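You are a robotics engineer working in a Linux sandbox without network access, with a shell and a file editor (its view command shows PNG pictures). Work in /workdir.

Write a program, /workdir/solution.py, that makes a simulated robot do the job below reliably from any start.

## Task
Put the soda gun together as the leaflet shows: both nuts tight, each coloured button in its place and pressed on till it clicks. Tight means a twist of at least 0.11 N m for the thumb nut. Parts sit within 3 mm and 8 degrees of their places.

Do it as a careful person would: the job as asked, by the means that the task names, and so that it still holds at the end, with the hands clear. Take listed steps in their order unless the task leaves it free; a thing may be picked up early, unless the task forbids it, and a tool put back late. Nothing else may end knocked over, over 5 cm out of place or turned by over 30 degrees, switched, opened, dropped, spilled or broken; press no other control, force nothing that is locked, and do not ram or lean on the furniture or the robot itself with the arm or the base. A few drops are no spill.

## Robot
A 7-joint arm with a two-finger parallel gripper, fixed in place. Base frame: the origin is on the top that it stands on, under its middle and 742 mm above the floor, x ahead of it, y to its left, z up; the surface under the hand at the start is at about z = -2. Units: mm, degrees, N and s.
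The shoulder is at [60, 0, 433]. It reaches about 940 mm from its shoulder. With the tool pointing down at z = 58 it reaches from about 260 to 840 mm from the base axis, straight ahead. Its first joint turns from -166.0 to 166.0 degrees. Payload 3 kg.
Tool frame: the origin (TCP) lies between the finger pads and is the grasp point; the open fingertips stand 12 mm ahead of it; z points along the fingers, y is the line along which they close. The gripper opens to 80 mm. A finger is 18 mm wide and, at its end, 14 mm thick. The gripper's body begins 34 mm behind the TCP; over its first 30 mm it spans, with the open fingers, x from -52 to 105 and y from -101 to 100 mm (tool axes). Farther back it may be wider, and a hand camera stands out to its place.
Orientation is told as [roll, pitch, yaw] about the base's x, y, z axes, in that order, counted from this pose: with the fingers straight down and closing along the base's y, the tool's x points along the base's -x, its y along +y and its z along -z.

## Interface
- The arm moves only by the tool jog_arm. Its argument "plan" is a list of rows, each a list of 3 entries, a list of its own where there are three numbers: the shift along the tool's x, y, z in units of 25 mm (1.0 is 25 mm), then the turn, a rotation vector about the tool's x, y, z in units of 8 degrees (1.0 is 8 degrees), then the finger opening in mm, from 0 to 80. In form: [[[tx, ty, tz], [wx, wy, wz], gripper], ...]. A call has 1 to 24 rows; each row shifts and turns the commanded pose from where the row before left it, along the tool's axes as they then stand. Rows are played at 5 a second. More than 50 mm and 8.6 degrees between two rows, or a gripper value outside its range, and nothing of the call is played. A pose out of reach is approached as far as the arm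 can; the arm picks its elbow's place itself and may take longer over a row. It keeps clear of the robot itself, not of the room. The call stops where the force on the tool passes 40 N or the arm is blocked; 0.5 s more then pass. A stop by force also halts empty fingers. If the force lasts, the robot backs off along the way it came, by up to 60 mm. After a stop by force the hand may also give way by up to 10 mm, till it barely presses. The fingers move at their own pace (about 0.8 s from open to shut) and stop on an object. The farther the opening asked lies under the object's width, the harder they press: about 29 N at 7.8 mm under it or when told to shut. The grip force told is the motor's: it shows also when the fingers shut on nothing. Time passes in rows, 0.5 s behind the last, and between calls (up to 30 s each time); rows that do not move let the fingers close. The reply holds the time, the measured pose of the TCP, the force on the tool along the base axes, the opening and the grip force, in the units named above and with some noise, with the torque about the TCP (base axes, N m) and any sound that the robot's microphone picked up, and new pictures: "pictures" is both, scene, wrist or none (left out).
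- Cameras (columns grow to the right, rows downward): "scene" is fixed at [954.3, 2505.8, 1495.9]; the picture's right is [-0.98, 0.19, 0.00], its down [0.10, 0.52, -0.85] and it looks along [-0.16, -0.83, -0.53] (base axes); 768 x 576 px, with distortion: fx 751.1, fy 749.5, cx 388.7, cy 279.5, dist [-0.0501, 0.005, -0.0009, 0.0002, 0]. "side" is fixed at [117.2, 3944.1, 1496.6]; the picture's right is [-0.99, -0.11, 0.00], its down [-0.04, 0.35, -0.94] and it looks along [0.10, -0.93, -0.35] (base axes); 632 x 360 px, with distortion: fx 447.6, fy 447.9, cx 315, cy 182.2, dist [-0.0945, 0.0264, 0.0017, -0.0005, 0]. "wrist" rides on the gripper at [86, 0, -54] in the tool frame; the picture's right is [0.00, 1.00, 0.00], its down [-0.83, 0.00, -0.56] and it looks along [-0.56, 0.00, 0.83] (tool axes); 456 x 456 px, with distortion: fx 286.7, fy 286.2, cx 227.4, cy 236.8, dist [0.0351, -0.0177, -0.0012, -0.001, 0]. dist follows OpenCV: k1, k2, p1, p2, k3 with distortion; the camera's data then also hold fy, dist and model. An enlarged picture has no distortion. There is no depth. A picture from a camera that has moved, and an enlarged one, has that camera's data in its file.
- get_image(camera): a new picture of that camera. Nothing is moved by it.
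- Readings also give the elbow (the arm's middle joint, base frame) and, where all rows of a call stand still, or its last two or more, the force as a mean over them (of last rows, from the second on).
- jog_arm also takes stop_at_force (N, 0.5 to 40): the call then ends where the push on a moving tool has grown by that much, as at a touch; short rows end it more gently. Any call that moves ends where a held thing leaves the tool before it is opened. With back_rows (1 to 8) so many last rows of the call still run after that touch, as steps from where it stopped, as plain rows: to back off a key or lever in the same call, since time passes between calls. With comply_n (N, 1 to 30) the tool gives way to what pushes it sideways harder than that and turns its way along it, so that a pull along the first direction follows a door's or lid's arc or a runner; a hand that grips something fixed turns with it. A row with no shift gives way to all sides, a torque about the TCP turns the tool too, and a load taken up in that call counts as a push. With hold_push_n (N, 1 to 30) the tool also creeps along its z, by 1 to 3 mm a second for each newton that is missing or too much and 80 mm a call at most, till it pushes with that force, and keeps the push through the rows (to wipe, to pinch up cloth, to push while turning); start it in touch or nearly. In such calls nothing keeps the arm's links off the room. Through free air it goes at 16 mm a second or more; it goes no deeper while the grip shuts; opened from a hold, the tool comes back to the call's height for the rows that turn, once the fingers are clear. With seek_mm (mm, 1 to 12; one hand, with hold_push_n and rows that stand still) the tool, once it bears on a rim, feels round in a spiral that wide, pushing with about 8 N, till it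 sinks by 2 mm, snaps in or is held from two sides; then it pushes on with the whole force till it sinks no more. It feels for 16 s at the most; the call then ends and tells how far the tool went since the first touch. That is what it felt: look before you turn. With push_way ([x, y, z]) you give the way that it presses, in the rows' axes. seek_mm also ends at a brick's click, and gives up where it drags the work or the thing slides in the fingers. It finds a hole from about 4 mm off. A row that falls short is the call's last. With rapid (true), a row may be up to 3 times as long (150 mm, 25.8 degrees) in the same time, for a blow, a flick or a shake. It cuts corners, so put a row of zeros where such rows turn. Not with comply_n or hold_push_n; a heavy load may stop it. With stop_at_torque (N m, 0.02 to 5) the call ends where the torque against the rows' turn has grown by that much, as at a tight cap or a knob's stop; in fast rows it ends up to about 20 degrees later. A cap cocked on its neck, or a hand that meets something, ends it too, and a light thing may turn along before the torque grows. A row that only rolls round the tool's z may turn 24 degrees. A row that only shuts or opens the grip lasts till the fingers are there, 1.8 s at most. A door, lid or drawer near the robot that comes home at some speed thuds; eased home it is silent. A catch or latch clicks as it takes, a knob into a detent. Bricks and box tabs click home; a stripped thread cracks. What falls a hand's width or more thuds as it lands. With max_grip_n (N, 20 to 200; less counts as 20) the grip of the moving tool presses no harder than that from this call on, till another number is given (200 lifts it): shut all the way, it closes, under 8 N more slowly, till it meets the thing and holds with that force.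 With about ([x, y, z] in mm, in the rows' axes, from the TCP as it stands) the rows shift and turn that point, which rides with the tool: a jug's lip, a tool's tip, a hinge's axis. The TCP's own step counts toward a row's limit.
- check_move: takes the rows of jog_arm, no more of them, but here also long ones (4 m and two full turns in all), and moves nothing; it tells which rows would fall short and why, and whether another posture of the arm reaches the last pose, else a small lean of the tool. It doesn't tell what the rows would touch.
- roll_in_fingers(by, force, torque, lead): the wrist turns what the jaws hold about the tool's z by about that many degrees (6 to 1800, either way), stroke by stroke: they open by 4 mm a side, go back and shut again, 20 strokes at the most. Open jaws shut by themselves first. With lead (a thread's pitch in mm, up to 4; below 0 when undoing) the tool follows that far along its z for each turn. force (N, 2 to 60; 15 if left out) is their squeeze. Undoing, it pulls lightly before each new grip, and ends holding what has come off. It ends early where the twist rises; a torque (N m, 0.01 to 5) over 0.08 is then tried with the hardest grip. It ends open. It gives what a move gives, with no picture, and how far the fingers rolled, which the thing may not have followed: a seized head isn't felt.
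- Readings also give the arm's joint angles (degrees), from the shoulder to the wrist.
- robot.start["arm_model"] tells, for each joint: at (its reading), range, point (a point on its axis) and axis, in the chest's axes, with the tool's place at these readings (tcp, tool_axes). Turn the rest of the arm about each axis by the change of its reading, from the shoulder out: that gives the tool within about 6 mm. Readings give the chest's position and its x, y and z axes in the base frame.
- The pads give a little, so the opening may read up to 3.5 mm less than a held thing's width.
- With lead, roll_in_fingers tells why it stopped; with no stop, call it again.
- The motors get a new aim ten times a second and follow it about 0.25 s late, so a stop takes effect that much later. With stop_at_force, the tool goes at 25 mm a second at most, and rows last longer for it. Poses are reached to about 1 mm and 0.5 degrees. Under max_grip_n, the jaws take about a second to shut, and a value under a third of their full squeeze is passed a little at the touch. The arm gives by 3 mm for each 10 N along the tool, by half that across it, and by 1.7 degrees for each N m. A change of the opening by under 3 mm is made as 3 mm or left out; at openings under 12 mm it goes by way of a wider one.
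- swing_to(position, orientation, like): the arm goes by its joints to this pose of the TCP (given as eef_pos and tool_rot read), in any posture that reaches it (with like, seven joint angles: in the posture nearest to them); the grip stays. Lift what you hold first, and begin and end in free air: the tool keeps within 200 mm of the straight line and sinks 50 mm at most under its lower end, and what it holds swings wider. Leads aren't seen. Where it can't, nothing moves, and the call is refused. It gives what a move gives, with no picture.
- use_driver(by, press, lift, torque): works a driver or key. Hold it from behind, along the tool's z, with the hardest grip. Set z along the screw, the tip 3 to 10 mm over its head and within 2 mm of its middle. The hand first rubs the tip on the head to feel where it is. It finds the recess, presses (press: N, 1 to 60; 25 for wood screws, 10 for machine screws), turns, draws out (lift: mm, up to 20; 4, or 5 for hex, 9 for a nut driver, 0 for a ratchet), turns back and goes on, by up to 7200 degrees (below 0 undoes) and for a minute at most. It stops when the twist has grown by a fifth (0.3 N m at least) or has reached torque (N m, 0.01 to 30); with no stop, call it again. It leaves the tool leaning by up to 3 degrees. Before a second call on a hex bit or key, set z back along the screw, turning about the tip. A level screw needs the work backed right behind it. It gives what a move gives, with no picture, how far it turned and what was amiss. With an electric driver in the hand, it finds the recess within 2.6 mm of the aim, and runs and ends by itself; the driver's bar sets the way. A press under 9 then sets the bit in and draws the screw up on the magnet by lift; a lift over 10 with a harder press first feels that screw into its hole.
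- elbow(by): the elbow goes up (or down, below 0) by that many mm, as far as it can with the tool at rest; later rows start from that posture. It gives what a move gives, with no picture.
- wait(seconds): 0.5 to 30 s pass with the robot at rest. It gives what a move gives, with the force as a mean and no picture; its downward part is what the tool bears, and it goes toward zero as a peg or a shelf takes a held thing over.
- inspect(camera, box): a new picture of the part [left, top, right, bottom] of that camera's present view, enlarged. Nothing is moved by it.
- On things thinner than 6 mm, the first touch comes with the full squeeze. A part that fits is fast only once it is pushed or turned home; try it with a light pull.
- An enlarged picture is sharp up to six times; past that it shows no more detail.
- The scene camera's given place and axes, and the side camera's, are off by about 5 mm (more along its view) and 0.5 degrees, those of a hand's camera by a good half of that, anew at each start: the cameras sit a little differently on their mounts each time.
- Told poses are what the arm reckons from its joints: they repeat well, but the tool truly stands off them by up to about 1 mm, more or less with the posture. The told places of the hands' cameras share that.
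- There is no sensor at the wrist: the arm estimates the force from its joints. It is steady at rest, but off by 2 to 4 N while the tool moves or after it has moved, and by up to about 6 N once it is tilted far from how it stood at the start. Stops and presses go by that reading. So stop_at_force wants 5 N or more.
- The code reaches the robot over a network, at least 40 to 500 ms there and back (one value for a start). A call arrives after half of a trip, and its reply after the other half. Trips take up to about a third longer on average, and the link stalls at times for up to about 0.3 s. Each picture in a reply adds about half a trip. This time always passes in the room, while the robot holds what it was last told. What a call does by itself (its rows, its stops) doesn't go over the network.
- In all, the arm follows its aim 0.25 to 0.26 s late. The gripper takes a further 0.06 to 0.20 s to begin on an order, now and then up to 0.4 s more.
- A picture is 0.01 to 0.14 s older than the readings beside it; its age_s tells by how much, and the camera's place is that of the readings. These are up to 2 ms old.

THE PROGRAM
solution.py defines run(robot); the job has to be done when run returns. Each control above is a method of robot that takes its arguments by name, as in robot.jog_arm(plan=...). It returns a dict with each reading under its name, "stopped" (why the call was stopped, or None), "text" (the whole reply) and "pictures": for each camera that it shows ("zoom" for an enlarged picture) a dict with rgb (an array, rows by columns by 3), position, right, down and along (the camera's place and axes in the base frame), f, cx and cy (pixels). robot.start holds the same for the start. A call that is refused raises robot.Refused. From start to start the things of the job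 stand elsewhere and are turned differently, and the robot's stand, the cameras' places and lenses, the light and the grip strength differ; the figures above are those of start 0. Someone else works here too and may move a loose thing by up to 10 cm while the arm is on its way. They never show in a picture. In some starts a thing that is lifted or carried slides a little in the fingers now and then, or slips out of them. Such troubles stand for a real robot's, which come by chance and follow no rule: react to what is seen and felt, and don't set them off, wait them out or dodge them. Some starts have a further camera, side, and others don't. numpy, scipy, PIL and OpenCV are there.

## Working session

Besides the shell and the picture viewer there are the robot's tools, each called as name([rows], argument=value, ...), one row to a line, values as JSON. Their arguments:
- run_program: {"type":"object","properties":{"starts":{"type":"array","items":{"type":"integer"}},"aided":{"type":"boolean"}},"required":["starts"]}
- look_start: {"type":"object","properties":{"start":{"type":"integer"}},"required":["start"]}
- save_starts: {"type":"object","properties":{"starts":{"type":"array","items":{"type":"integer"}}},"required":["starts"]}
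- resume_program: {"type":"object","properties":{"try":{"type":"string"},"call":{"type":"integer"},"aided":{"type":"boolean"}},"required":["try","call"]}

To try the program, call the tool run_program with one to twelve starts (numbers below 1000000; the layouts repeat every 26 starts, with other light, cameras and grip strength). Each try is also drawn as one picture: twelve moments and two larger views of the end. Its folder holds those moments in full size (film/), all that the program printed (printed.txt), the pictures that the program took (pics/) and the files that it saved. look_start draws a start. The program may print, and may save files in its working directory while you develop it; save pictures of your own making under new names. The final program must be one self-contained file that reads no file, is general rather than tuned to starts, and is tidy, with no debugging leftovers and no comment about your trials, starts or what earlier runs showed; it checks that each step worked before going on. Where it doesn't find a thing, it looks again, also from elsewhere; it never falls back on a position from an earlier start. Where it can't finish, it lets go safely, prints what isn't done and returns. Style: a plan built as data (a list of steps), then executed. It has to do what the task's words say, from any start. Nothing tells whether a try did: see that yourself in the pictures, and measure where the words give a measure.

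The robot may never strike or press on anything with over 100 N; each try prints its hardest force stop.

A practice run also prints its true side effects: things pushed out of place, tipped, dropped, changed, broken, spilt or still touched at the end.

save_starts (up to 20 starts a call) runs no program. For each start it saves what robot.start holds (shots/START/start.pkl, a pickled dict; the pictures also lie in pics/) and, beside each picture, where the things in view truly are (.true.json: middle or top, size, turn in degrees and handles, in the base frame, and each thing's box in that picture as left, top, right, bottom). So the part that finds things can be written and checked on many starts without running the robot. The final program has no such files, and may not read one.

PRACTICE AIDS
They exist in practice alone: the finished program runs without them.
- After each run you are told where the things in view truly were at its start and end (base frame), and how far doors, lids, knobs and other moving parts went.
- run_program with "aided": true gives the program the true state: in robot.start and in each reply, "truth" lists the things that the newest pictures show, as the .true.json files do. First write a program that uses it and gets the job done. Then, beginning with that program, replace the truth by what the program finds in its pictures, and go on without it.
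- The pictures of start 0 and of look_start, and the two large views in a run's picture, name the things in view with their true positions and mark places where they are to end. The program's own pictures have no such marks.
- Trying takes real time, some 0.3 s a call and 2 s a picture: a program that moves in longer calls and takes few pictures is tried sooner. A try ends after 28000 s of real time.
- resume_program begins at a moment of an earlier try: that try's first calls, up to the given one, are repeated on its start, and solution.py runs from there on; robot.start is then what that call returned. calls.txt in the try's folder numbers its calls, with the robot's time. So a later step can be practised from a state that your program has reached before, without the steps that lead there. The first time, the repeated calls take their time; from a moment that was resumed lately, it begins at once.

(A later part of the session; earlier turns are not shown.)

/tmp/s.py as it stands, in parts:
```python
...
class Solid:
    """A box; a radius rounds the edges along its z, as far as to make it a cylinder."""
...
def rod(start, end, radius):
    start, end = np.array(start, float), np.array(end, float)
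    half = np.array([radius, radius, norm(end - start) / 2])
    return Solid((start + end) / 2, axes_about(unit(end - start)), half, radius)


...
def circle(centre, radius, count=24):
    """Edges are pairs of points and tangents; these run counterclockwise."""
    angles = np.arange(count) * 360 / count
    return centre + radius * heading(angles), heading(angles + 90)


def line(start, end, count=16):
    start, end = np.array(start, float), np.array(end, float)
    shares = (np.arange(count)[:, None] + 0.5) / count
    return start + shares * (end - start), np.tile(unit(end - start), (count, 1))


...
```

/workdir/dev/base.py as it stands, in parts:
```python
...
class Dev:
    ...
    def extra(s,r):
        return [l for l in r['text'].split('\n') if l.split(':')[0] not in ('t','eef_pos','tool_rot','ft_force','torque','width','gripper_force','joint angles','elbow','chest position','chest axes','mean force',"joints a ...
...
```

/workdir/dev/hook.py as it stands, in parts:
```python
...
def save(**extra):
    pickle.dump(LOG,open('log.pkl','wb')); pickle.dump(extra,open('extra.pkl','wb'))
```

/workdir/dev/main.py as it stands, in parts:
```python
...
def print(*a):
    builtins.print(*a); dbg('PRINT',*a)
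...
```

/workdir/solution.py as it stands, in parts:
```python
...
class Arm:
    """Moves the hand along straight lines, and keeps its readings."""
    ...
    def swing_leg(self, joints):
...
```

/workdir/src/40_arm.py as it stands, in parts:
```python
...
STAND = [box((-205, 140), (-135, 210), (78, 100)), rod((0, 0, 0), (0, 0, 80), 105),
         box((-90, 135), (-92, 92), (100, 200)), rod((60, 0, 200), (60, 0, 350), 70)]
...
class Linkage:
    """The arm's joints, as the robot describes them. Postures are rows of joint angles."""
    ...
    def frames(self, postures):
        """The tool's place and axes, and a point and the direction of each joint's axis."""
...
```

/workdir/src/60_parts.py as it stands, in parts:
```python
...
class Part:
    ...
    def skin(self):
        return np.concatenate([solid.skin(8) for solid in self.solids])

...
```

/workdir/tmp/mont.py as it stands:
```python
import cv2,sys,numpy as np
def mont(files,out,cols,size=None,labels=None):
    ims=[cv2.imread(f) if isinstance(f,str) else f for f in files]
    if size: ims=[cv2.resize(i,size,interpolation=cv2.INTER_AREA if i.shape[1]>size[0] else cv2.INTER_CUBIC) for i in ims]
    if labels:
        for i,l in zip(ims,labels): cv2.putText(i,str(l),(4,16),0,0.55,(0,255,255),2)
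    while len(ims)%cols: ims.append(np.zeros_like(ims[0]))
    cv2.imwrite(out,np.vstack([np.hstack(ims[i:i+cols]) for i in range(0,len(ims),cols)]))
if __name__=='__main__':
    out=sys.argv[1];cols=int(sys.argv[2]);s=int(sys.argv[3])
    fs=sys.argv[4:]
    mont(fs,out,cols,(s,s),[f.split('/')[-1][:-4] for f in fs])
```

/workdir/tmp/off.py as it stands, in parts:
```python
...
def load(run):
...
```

View /workdir/runs/036_start222/film.png

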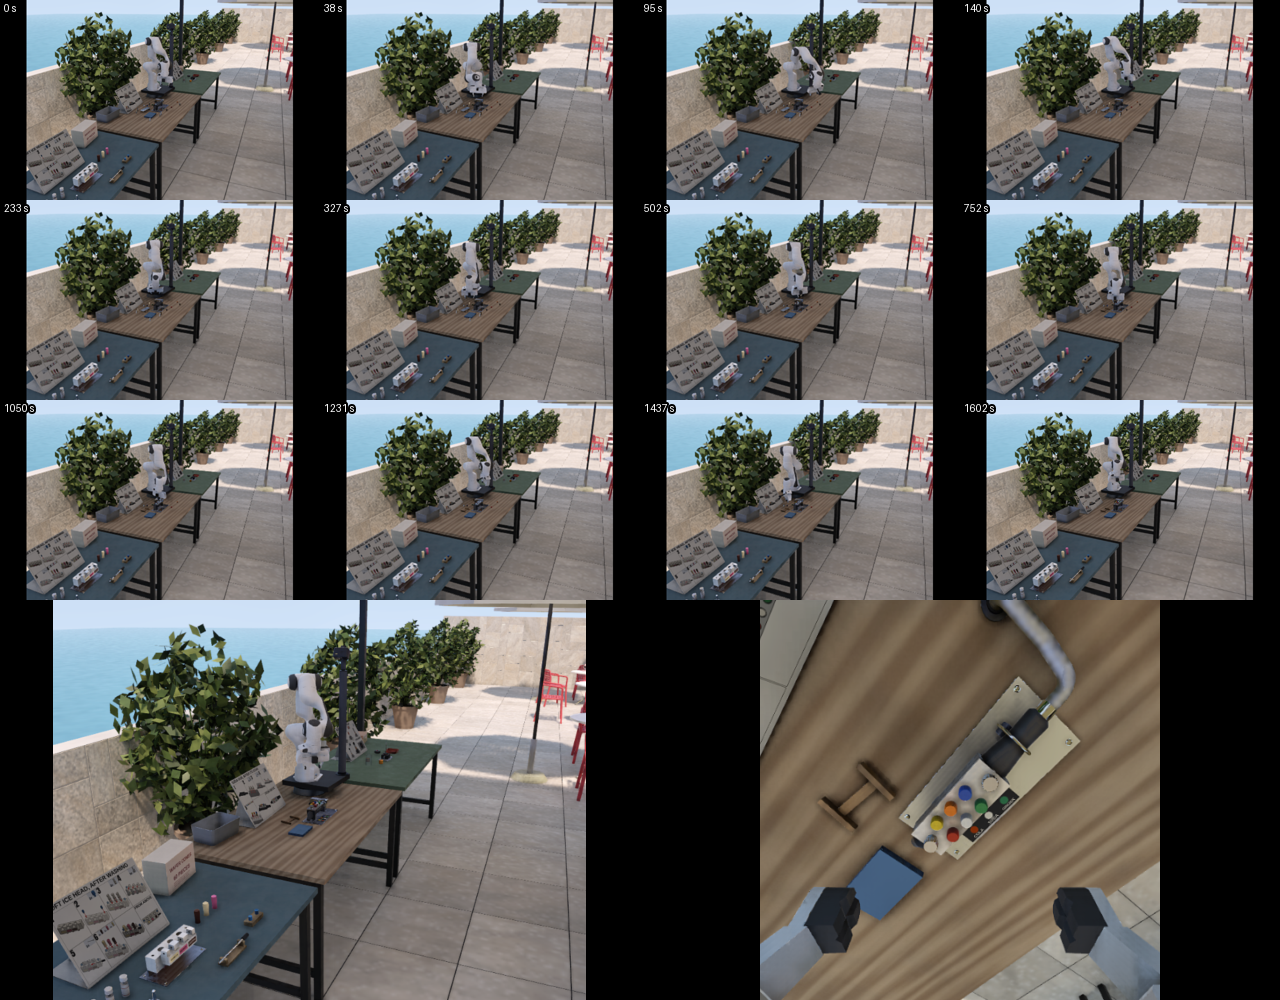

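```bash
cd /workdir && cat tmp/off.py; grep -n "#6[23][0-9] " runs/036_start222/dbg.txt | cut -c1-330; python3 - <<'E'
exec(open('/workdir/tmp/off.py').read())
import pickle
L=pickle.load(open('runs/036_start222/log.pkl','rb'))
print(type(L), len(L))
ex=pickle.load(open('runs/036_start222/extra.pkl','rb'))
print(ex.keys())
for k,v in ex.items():
    print(k, str(v)[:600])
E
```

```text
import sys,glob,pickle,time
sys.path.insert(0,'/workdir/tmp')
from mont import mont
for f in sorted(glob.glob('/workdir/src/*.py')): exec(compile(open(f).read(),f,'exec'))
np.set_printoptions(precision=2, suppress=True, linewidth=200, legacy='1.25')
class Lazy(Shot):
    def __init__(s,l,mount): s.tag=l['tag']; s._l=l; s._m=mount
    def __getattr__(s,k):
        if 'l' in s.__dict__: raise AttributeError(k)
        l=s.l=dict(s._l)
        if l['rgb'].ndim<3: l['rgb']=cv2.imdecode(l['rgb'],1)
        Shot.__init__(s,l,s._m); return getattr(s,k)
def load(run):
    if '/' not in run: run='/workdir/runs/'+run
    L=pickle.load(open(run+'/log.pkl','rb')); ex=pickle.load(open(run+'/extra.pkl','rb'))
    S=[Lazy(l,ex.get('mount',np.zeros(6))) for l in L]
    truth={}
    for l in L:
        for t in l['truth'] or []: truth[(t['name'],)+tuple(t['centre'])]=t
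    ex['truth']=list(truth.values())
    return S,ex,Frame(*ex['gun']) if 'gun' in ex else None
def ortho(s,o,ax,ay,xr,yr,k):
    A,B=np.meshgrid(np.arange(xr[0],xr[1],1/k),np.arange(yr[1],yr[0],-1/k))
    P=o+A[...,None]*ax+B[...,None]*ay
    return (sample(s.rgb,s.pixels(P))*s.shows(P,0)[...,None])[...,::-1].astype(np.uint8).copy()
def bgr(s,k=1): return cv2.resize(s.l['rgb'][...,::-1].copy(),None,fx=k,fy=k,interpolation=cv2.INTER_CUBIC)
def dots(im,s,P,k=1,c=(0,255,0),r=1):
    for u in s.pixels(np.asarray(P).reshape(-1,3)):
        if abs(u).max()<5000: cv2.circle(im,tuple(np.round(((u+.5)*k-.5)*8).astype(int).tolist()),int(r*8),c,-1,cv2.LINE_AA,3)
    return im
RUNS={int(r.split('start')[1]):r for r in glob.glob('/workdir/runs/009_*')+glob.glob('/workdir/runs/010_*')+['/workdir/runs/008_start11'] if not r.endswith('start1')}
def grid(im,xr,yr,k,step=20):
    for x in range(int(np.ceil(xr[0]/step))*step,xr[1],step):
        u=int((x-xr[0])*k); im[::4,u]=(0,255,255); cv2.putText(im,str(x),(u+1,10),0,0.33,(0,255,0),1)
    for y in range(int(np.ceil((yr[0]+1)/step))*step,yr[1],step):
        v=int((yr[1]-y)*k); im[v,::4]=(0,255,255); cv2.putText(im,str(y),(1,v-1),0,0.33,(0,255,0),1)
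    return im
def tool(s):
    return s.l['p'],Rotation.from_euler('xyz',s.l['rot'],degrees=True).as_matrix()@FINGERS_DOWN
def masked(s,gun=None):
    s.hide([f.moved(*tool(s)) for f in fingers(s.l['width'])])
    if gun: s.hide(gun.solids(GUN_BODY)+STAND)
    return s
def small(ex): return [t for t in ex['truth'] if t['name'] in('valve','thumb nut') or t['name'].endswith(' button')]
899:   #620 1206.7 wait {'seconds': 0.5} [234.1, 148.3, 93.9] [0.1, 30.1, 45.1] F [0.1, 0.2, 1.4] Tz -0.39 w 79.9 0.0 q [43, 19, -1, 161, -2, 28, -1]
900:   #621 pic 114 examine
901:   #622 1207.7 swing_to {'position': [233.9, 148.4, 93.3], 'like': [43, 20, -2, 162, -3, 28, -1]} [234.1, 148.3, 93.9] [0.1, 30.1, 45.1] F [0.0, 0.2, 1.3] Tz -0.38 w 79.9 0.0 q [43, 19, -1, 161, -2, 28, -1]
902:   #623 1208.8 wait {'seconds': 0.5} [234.1, 148.3, 94.0] [0.1, 30.1, 45.1] F [0.1, 0.2, 1.3] Tz -0.4 w 79.9 0.0 q [43, 19, -1, 161, -2, 28, -1]
903:   #624 pic 115 examine
907:   #625 1211.0 swing_to {'position': [270.1, 170.8, 258.7], 'like': [39, -11, -1, 158, 1, 63, 2]} [270.3, 170.7, 259.7] [-0.4, 29.8, 36.7] F [-1.3, -0.6, -0.2] Tz -0.4 w 79.9 0.2 q [41, -11, -2, 158, 0, 63, 1]
908:   #626 1212.7 swing_to {'position': [222.8, 132.7, 429.4], 'like': [35, -42, 1, 154, 3, 97, 5]} [223.2, 132.2, 429.8] [-0.1, 29.8, 30.2] F [-0.8, 0.1, -2.1] Tz -0.39 w 79.9 0.0 q [35, -42, 0, 154, 3, 97, 5]
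909:   #627 1213.7 wait {'seconds': 0.5} [223.4, 132.3, 429.6] [-0.1, 29.9, 30.2] F [-0.8, 0.1, -2.1] Tz -0.41 w 79.9 0.1 q [35, -42, 0, 154, 3, 97, 5]
910:   #628 pic 116 sweep
911:   #629 1216.0 swing_to {'position': [304.1, 28.2, 402.8], 'like': [1, -36, 2, 155, 6, 88, -50]} [304.7, 27.8, 403.0] [23.1, 13.3, 53.1] F [-3.0, 1.1, 0.1] Tz -0.2 w 79.9 0.1 q [1, -36, 1, 154, 5, 87, -49]
912:   #630 1217.9 swing_to {'position': [309.5, -124.5, 374.8], 'like': [-34, -31, 3, 155, 8, 78, -106]} [316.0, -88.7, 378.0] [23.4, -7.0, 65.2] F [0.4, 5.5, -2.0] Tz -0.13 w 79.9 0.0 q [-26, -31, 3, 155, 8, 80, -94] stops so far: 1, the hardest at 40 N stopped: the force on the tool passed its limit at 40 N (the readings are 
915:   #631 1218.9 jog2 g80  [316.0, -88.6, 378.0] [23.4, -7.0, 65.3] F [-0.3, 1.6, -0.3] Tz -0.13 w 79.9 0.1 q [-26, -31, 2, 155, 8, 80, -94] stops so far: 1, the hardest at 40 N
917:   #632 REFUSED swing_to {'position': [316.0000500184441, -88.60005725898156, 377.99997855903086], 'orientation': [5.980258028205145e-06, -7.62024068999189, 68.318846929279], 'like': [-25.74896701988044, -50.88469757188461, 2.3811392867032786, 169.50734364763048, 10.712573087073952, 62.11534435342193, -97.65681907424562]} it
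918:   #633 1220.1 swing_to {'position': [315.5, -87.4, 377.6], 'like': [-26, -41, 3, 162, 9, 71, -96]} [315.5, -87.7, 377.6] [11.6, -7.6, 66.7] F [-1.8, 0.6, -1.9] Tz -0.2 w 79.9 0.0 q [-24, -41, 1, 162, 8, 70, -95] stops so far: 1, the hardest at 40 N
919:   #634 REFUSED swing_to {'position': [316.0000500184441, -88.60005725898156, 377.99997855903086], 'orientation': [5.980258028205145e-06, -7.62024068999189, 68.318846929279], 'like': [-25.74896701988044, -50.88469757188461, 2.3811392867032786, 169.50734364763048, 10.712573087073952, 62.11534435342193, -97.65681907424562]} it
920:   #635 REFUSED swing_to {'position': [315.50001152726765, -87.70000812257103, 377.59999614606903], 'orientation': [1.1713267330637896e-06, -7.756555352894684, 68.25510357623453], 'like': [-24.42339288234281, -51.06504992317273, 1.0233139929977657, 169.71264875690088, 9.690389630370822, 61.967709764576654, -96.64795543921547
921:   #636 REFUSED swing_to {'position': [315.50001152726765, -87.70000812257103, 377.59999614606903], 'orientation': [1.1713267330637896e-06, -7.756555352894684, 68.25510357623453], 'like': [-24.42339288234281, -51.06504992317273, 1.0233139929977657, 169.71264875690088, 9.690389630370822, 61.967709764576654, -96.64795543921547
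922:   #637 1221.5 swing_to {'position': [372.1, -107.1, 377.6], 'like': [-24, -36, 2, 161, 11, 56, -97]} [372.2, -107.3, 377.7] [0.2, -7.6, 68.3] F [-0.1, -0.2, -2.9] Tz -0.07 w 79.9 0.0 q [-23, -36, 1, 160, 9, 55, -96] stops so far: 1, the hardest at 40 N
923:   #638 1223.3 swing_to {'position': [395.7, 93.7, 338.7], 'like': [13, -26, 0, 159, 6, 51, -125]} [395.9, 94.4, 339.0] [0.9, -5.9, 134.9] F [0.3, -1.2, -1.7] Tz -0.06 w 79.9 0.1 q [13, -25, 0, 158, 6, 50, -125] stops so far: 1, the hardest at 40 N
924:   #639 1225.2 swing_to {'position': [289.7, 280.2, 294.0], 'like': [50, -15, 0, 157, 3, 45, -154]} [289.8, 280.4, 294.3] [1.6, -6.8, -158.0] F [0.8, -0.5, -1.7] Tz -0.26 w 79.9 0.1 q [49, -15, 0, 156, 2, 45, -154] stops so far: 1, the hardest at 40 N
<class 'list'> 168
dict_keys(['snap', 'mount', 'gun'])
snap {42: {'step': 'put in valve 1', 'mount': array([ 0.49, -1.23,  0.57,  0.34, -0.24, -0.04]), 'gun': (array([424.52, 270.33,  70.59]), 4.3410919686592315), 'fur': [{'middle': array([ 544.  , -118.66,  112.35]), 'axes': array([[ 0.99, -0.11,  0.03],
       [ 0.11,  0.95, -0.31],
       [ 0.  ,  0.31,  0.95]]), 'half': array([233.39, 100.  , 170.  ]), 'radius': 0.0}, {'middle': array([ 546.6 , -142.05,  153.09]), 'axes': array([[ 0.99, -0.11,  0.  ],
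       [ 0.11,  0.99,  0.  ],
       [ 0.  ,  0.  ,  1.  ]]), 'half': array([233.39,  65.  , 152.5 ]), 'radius': 0.0}, {'middle': array([957.99, -71.
mount [ 0.49 -1.23  0.57  0.34 -0.24 -0.04]
gun (array([424.52, 270.33,  70.59]), 4.3410919686592315)
```

```bash
cd /workdir && python3 - <<'E'
from PIL import Image
a=Image.open('runs/036_start222/film/09_1231s.png'); print(a.size)
b=Image.open('runs/036_start222/pics/000_scene.png'); print(b.size)
c=Image.open('runs/036_start222/pics/000_side.png'); print(c.size)
w,h=a.size
A=a.crop((int(w*.2),0,int(w*.75),int(h*.72))).resize((760,750),Image.LANCZOS)
w,h=c.size
out=Image.new('RGB',(760+900,750)); out.paste(A,(0,0)); out.paste(c.resize((900,513),Image.LANCZOS),(760,0)); out.save('tmp/a.png')
E
```

```text
(640, 400)
(768, 576)
(632, 360)
```

View /workdir/tmp/a.png

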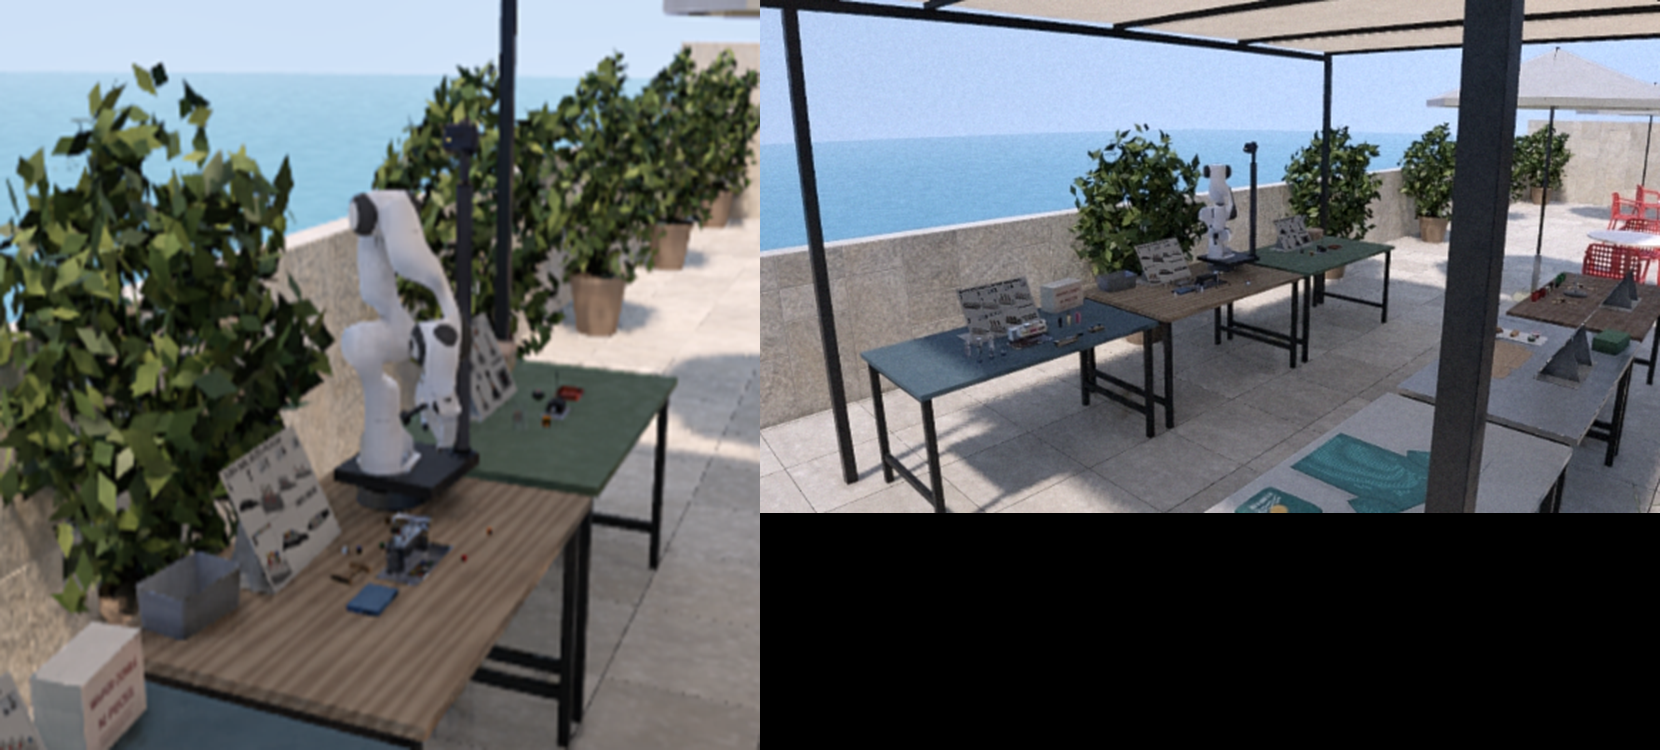

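```bash
cd /workdir && cat runs/036_start222/pics/000_scene.json | head -c 900; echo; cat runs/036_start222/pics/000_side.json | head -c 900; echo; python3 - <<'E'
exec(open('/workdir/tmp/off.py').read())
import json
ex=pickle.load(open('runs/036_start222/extra.pkl','rb'))
snap=list(ex['snap'].values())[0]
fur=[Solid(**d) for d in snap['fur']]
ims=[]
for cam,crop,k in (('scene',(150,50,480,400),3),('side',(230,80,400,260),6)):
    c=json.load(open(f'runs/036_start222/pics/000_{cam}.json')); im=cv2.imread(f'runs/036_start222/pics/000_{cam}.png')
    R=np.array([c['right'],c['down'],c['along']]); K=np.array([[c['f'],0,c['cx']],[0,c['fy'],c['cy']],[0,0,1]])
    def pr(P):
        q=(np.array(P,float).reshape(-1,3)-c['position'])@R.T
        return cv2.projectPoints(q,np.zeros(3),np.zeros(3),K,np.array(c['dist'],float))[0][:,0]
    im=cv2.resize(im[crop[1]:crop[3],crop[0]:crop[2]],None,fx=k,fy=k,interpolation=cv2.INTER_CUBIC)
    def uv(P): return (((pr(P)-crop[:2])+.5)*k).round().astype(int)
    for s in fur[:2]+STAND[:1]+[rod((-170,170,100),(-170,170,1000),1)]:
        P=s.skin(); U=uv(P)
        for i,j in combinations(range(8),2):
            if bin(i^j).count('1')==1: cv2.line(im,tuple(U[i].tolist()),tuple(U[j].tolist()),(0,255,255),1)
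    cv2.circle(im,tuple(uv([316,-88.7,378])[0].tolist()),4,(0,0,255),-1)
    ims.append(im)
h=max(i.shape[0] for i in ims)
cv2.imwrite('tmp/a.png',np.concatenate([np.pad(i,((0,h-i.shape[0]),(0,0),(0,0))) for i in ims],1))
E
```

```text
{"position": [3009.4, 1649.4, 1157.6], "right": [-0.4585, 0.8887, 0.0], "down": [0.2921, 0.1507, -0.9444], "along": [-0.8393, -0.4331, -0.3287], "f": 751.1, "cx": 388.7, "cy": 279.5, "fy": 749.5, "dist": [-0.0501, 0.005, -0.0009, 0.0002, 0], "model": "radial", "age_s": 0.105}
{"position": [3363.0, 3463.5, 1158.0], "right": [-0.7328, 0.6804, 0.0], "down": [0.1515, 0.1631, -0.9749], "along": [-0.6633, -0.7145, -0.2226], "f": 447.6, "cx": 315.0, "cy": 182.2, "fy": 447.9, "dist": [-0.0945, 0.0264, 0.0017, -0.0005, 0], "model": "radial", "age_s": 0.071}
```

View /workdir/tmp/a.png

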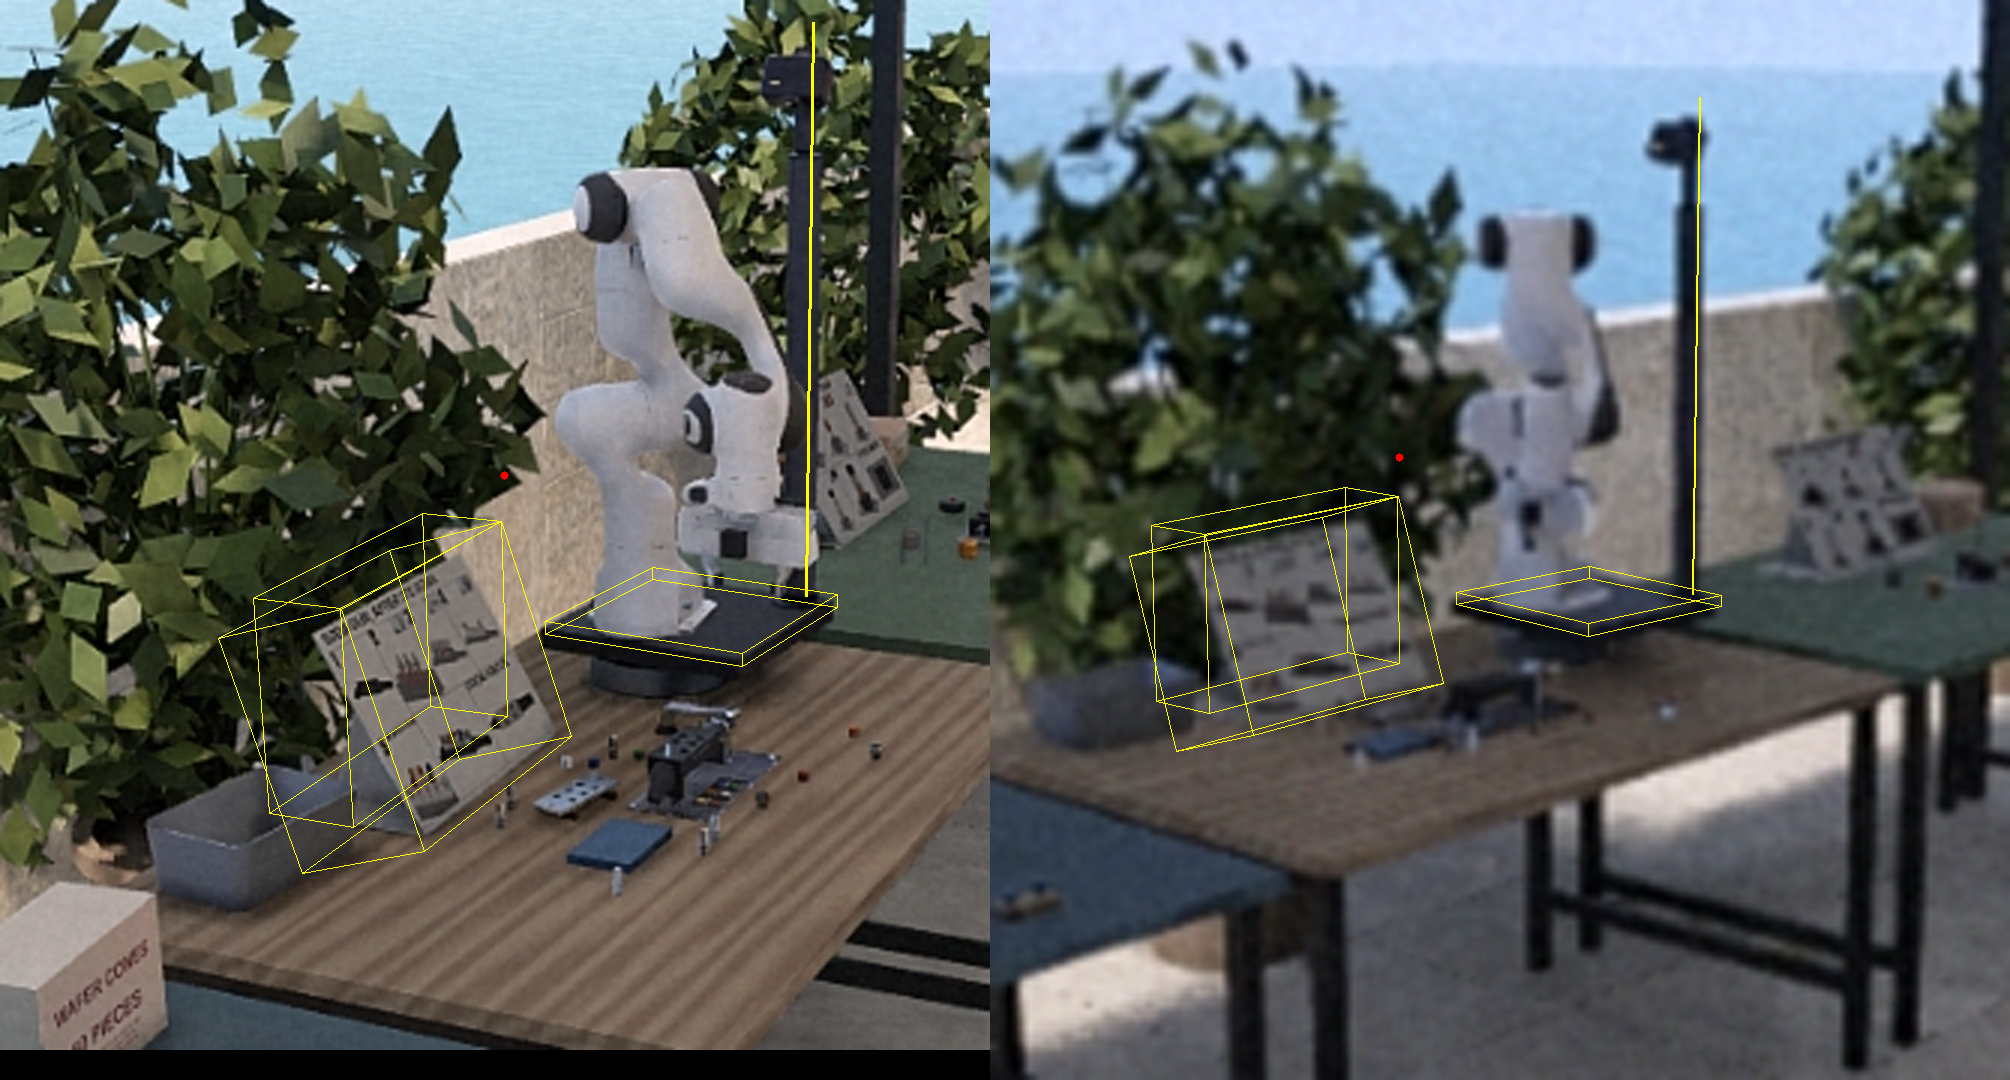

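```bash
cd /workdir && cat > tmp/tri.py <<'E'
exec(open('/workdir/tmp/off.py').read())
import json
def cam(run,name):
    c=json.load(open(f'{run}/pics/000_{name}.json'))
    c['R']=np.array([c['right'],c['down'],c['along']]); c['K']=np.array([[c['f'],0,c['cx']],[0,c['fy'],c['cy']],[0,0,1]]); c['im']=cv2.imread(f'{run}/pics/000_{name}.png')
    return c
def pr(c,P):
    q=(np.array(P,float).reshape(-1,3)-c['position'])@c['R'].T
    return cv2.projectPoints(q,np.zeros(3),np.zeros(3),c['K'],np.array(c['dist'],float))[0][:,0]
def tri(obs):
    r=least_squares(lambda p:np.concatenate([pr(c,p)[0]-u for c,u in obs]),[0,0,300.]); return r.x,r.fun
E
python3 - <<'E'
exec(open('/workdir/tmp/tri.py').read())
run='runs/036_start222'
a,b=cam(run,'scene'),cam(run,'side')
A=lambda x,y:np.array([x/3+150-.5,y/3+50-.5]); B=lambda x,y:np.array([(x-990)/6+230-.5,y/6+80-.5])
print('mast',tri([(a,A(803,155)),(b,B(1691,205))]))
print('plate corner',tri([(a,A(738,662)),(b,B(1583,622))]))
print('plant',tri([(a,A(190,350)),(b,B(1240,370))]))
import pickle,glob
print(sorted(glob.glob('shots/*'))[:40])
s=pickle.load(open('shots/14/start.pkl','rb'))
L=Linkage(s)
for q in ([-26,-31,3,155,8,80,-94],[-34,-31,3,155,8,78,-106],[-24,-41,1,162,8,70,-95]):
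    p,ax,piv,h=L.frames(np.array([q],float)); print(p,'\n',piv[0],'cam',p+ax[0]@[108,0,-70])
for d in sorted(glob.glob('shots/*'),key=lambda x:int(x.split('/')[1]))[:26]:
    try:
        c=json.load(open(d+'/pics/000_scene.json')); print(d,c['position'])
    except Exception as e: print(d,e)
E
```

```text
mast (array([-161.58,  159.79,  804.42]), array([ 0.02, -0.21, -0.06,  0.51]))
plate corner (array([162.56, 215.49,  94.91]), array([ 0.12, -0.49, -0.39,  1.12]))
plant (array([  48.43, -888.52,  446.94]), array([-0.1 ,  0.58,  0.34, -1.38]))
['shots/0', 'shots/1', 'shots/10', 'shots/104', 'shots/11', 'shots/119', 'shots/12', 'shots/13', 'shots/14', 'shots/15', 'shots/16', 'shots/17', 'shots/18', 'shots/19', 'shots/2', 'shots/20', 'shots/21', 'shots/22', 'shots/23', 'shots/24', 'shots/25', 'shots/26', 'shots/3', 'shots/4', 'shots/41', 'shots/47', 'shots/49', 'shots/5', 'shots/52', 'shots/6', 'shots/67', 'shots/7', 'shots/73', 'shots/75', 'shots/78', 'shots/8', 'shots/9', 'shots/93']
[[317.41 -84.64 375.77]] 
 [[  60.1     0.    432.9 ]
 [  60.1     0.    432.9 ]
 [ -86.25   71.37  703.8 ]
 [ -20.84   44.29  746.26]
 [ 311.99 -104.29  599.72]
 [ 311.99 -104.29  599.72]
 [ 349.79 -110.9   466.66]] cam [[ 296.05 -200.86  426.76]]
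[[ 309.49 -124.22  375.75]] 
 [[  60.1     0.    432.9 ]
 [  60.1     0.    432.9 ]
 [ -74.89   91.04  703.8 ]
 [ -13.89   55.13  746.26]
 [ 295.02 -138.33  599.72]
 [ 295.02 -138.33  599.72]
 [ 335.22 -152.96  468.01]] cam [[ 289.78 -243.49  419.93]]
[[320.98 -87.88 379.64]] 
 [[  60.1     0.    432.9 ]
 [  60.1     0.    432.9 ]
 [-129.36   84.34  671.41]
 [ -71.87   60.34  725.56]
 [ 269.07  -87.74  598.45]
 [ 269.07  -87.74  598.45]
 [ 333.34 -106.18  477.18]] cam [[ 288.75 -199.77  434.47]]
shots/0 [954.3, 2505.8, 1495.9]
shots/1 [1263.6, 967.1, 1210.0]
shots/2 [767.8, 3278.4, 1327.7]
shots/3 [6590.8, -2935.8, 1139.6]
shots/4 [52.3, 498.6, 544.5]
shots/5 [222.2, -648.2, 712.9]
shots/6 [3917.9, 1782.4, 1098.6]
shots/7 [1248.6, 191.4, 861.6]
shots/8 [400.1, 647.1, 545.6]
shots/9 [2007.7, -1259.5, 938.6]
shots/10 [1061.5, 2748.1, 909.1]
shots/11 [220.4, -497.2, 712.3]
shots/12 [-45.7, -1441.0, 1390.3]
shots/13 [2879.8, 1504.3, 1026.6]
shots/14 [2744.1, 1971.8, 1184.3]
shots/15 [1700.5, 440.7, 959.1]
shots/16 [1044.7, -324.7, 1139.7]
shots/17 [1206.3, 1188.4, 1513.6]
shots/18 [1401.1, 1385.3, 876.2]
shots/19 [-1097.1, 3041.8, 979.0]
shots/20 [50.1, 648.1, 704.1]
shots/21 [3289.9, 1556.7, 1228.8]
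shots/22 [3933.9, 1810.5, 1175.0]
shots/23 [220.6, -647.3, 705.1]
shots/24 [219.9, 647.7, 711.3]
shots/25 [1358.7, 879.8, 1398.3]
```

```bash
cd /workdir && cat src/[1-4]*.py > solution.py && cat >> solution.py <<'E'
def run(robot):
    np.set_printoptions(precision=1, suppress=True)
    robot.start.setdefault("pictures", {}).setdefault("wrist", None)
    print(robot.start.keys())
    def show(r): print(r["t"], r["eef_pos"], r["tool_rot"], r["ft_force"], r["torque"], r["joint angles"], r["stopped"], [x for x in r["text"].splitlines() if x.startswith("heard")])
    show(robot.start)
    arm = Arm(robot)
    a = arm.joints.copy(); b = np.array([-34, -31, 3, 155, 8, 78, -106.])
    try:
        for q in np.linspace(a, b, 17)[1:]:
            arm.swing_leg(q); show(arm.reply)
    except Exception as e:
        print(e); show(arm.reply)
    robot.inspect(camera="scene", box=[230, 80, 450, 300]); robot.get_image(camera="wrist")
    for q in (a, b, a, b):
        try: arm.swing_leg(q)
        except Exception as e: print(e)
        show(arm.reply)
E
```

```text
(no output)
```

resume_program(try="036_start222", call=628, aided=true)

```text
start 222: the program ran to its end; ended at 1236 s after 20 calls; force stops 3, the hardest at 45 N; side effects: none; picture: runs/037_start222/film.png
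truly, at the start (base frame, mm): 
truly, at the end (base frame, mm): valve middle [452.0, 259.0, 70.0], turned 66.0 degrees; valve middle [423.0, 283.0, 70.0], turned -28.0 degrees; valve middle [450.0, 285.0, 70.0], turned -161.0 degrees; valve middle [396.0, 281.0, 70.0], turned 119.0 degrees; valve middle [398.0, 255.0, 70.0], turned 144.0 degrees; valve middle [425.0, 257.0, 70.0], turned 20.0 degrees; button plate middle [425.0, 270.0, 73.0], turned -176.0 degrees; thumb nut middle [368.0, 266.0, 85.0], turned -54.0 degrees; thumb nut middle [480.0, 274.0, 85.0], turned 28.0 degrees; red button middle [316.0, 404.0, 6.0], turned -166.0 degrees; yellow button middle [106.0, 69.0, 6.0], turned -103.0 degrees; white button middle [420.0, 76.0, 6.0], turned -10.0 degrees; orange button middle [116.0, 394.0, 6.0], turned 102.0 degrees; green button middle [349.0, 157.0, 6.0], turned 168.0 degrees; blue button middle [407.0, 114.0, 6.0], turned 2.0 degrees; leaflet middle [538.0, -73.0, 133.0], turned -174.0 degrees
, -0.11] [-11.3, -34.4, 1.0, 154.8, 6.3, 84.1, -70.6] None []
1221.4 [317.9, -36.0, 391.5] [24.8, 1.7, 59.7] [-1.2, 2.1, -1.6] [-0.16, -0.05, -0.13] [-15.2, -34.0, 2.7, 154.8, 7.1, 83.6, -75.0] None []
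1222.2 [318.6, -45.8, 389.4] [24.5, 0.3, 60.6] [-1.1, 0.3, -0.7] [-0.02, -0.1, -0.08] [-15.6, -33.7, 1.2, 154.9, 6.4, 82.7, -77.5] None []
1223.1 [318.6, -54.9, 388.1] [24.4, -1.3, 61.5] [-2.0, 2.3, -1.8] [-0.2, -0.29, -0.18] [-17.9, -33.4, 1.3, 154.9, 6.7, 82.3, -81.1] None []
1224.0 [318.6, -65.0, 386.4] [24.1, -2.7, 62.6] [-1.8, 0.6, 1.1] [-0.14, -0.19, -0.24] [-21.1, -32.9, 2.4, 154.7, 7.2, 81.8, -85.0] None []
1224.9 [318.4, -74.7, 384.5] [23.7, -4.2, 63.5] [-2.4, 0.8, -1.0] [-0.08, -0.11, -0.11] [-21.5, -32.4, 0.9, 154.7, 6.6, 81.1, -87.5] None []
1225.7 [316.8, -83.4, 381.9] [23.1, -5.5, 64.5] [-0.6, 9.3, -2.3] [-0.43, -0.27, -0.17] [-24.7, -32.3, 2.1, 155.0, 7.3, 80.4, -91.5] None []
1226.6 [315.1, -88.0, 377.0] [22.2, -5.9, 65.8] [2.4, 24.6, -7.7] [-0.82, -0.14, -0.35] [-26.5, -32.6, 3.2, 155.9, 7.4, 79.0, -93.9] None []
the force on the tool passed its limit at 45 N (the readings are from after the stop); the commanded pose is now the measured one
1227.6 [313.7, -91.2, 374.0] [21.5, -6.1, 66.4] [-1.9, 3.9, -2.2] [0.03, -0.35, -0.4] [-26.4, -32.8, 2.6, 156.6, 6.9, 78.0, -94.7] the force on the tool passed its limit at 45 N (the readings are from after the stop); the commanded pose is now the measured one []
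1229.7 [304.7, 27.7, 403.4] [23.0, 13.1, 53.1] [-0.3, -0.5, -2.2] [0.09, -0.23, -0.29] [1.8, -36.4, 0.5, 154.6, 5.2, 87.7, -49.6] None []
the force on the tool passed its limit at 43 N (the readings are from after the stop); the commanded pose is now the measured one
1231.8 [315.3, -90.2, 376.3] [22.6, -7.5, 66.1] [-0.5, 4.3, -3.3] [-0.04, -0.2, -0.15] [-28.3, -31.9, 4.0, 155.5, 8.6, 79.4, -96.3] the force on the tool passed its limit at 43 N (the readings are from after the stop); the commanded pose is now the measured one []
1233.7 [304.2, 28.3, 403.5] [23.2, 13.0, 53.3] [-1.0, 1.9, 0.0] [-0.2, -0.4, -0.2] [2.1, -36.4, 0.3, 154.6, 5.2, 87.7, -49.7] None []
the force on the tool passed its limit at 40 N (the readings are from after the stop); the commanded pose is now the measured one
1235.7 [315.9, -88.4, 378.1] [22.8, -7.3, 65.5] [-1.4, 0.8, -0.7] [0.08, -0.24, -0.17] [-27.5, -31.9, 3.4, 155.3, 8.5, 79.8, -95.2] the force on the tool passed its limit at 40 N (the readings are from after the stop); the commanded pose is now the measured one []
```

```bash
cd /workdir && ls runs/037_start222/pics runs/037_start222/film | tail -30; python3 - <<'E'
from PIL import Image
import glob
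f=sorted(glob.glob('runs/037_start222/pics/*.png'))[-2:]; print(f)
ims=[Image.open(x).convert('RGB').resize((800,800),Image.LANCZOS) for x in f]
o=Image.new('RGB',(1600,800)); [o.paste(i,(800*k,0)) for k,i in enumerate(ims)]; o.save('tmp/a.png')
E
```

```text
runs/037_start222/film:
00_0s.png
01_38s.png
02_77s.png
03_124s.png
04_206s.png
05_262s.png
06_364s.png
07_452s.png
08_621s.png
09_981s.png
10_1107s.png
11_1236s.png

runs/037_start222/pics:
696_zoom.json
696_zoom.png
697_wrist.json
697_wrist.png
['runs/037_start222/pics/696_zoom.png', 'runs/037_start222/pics/697_wrist.png']
```

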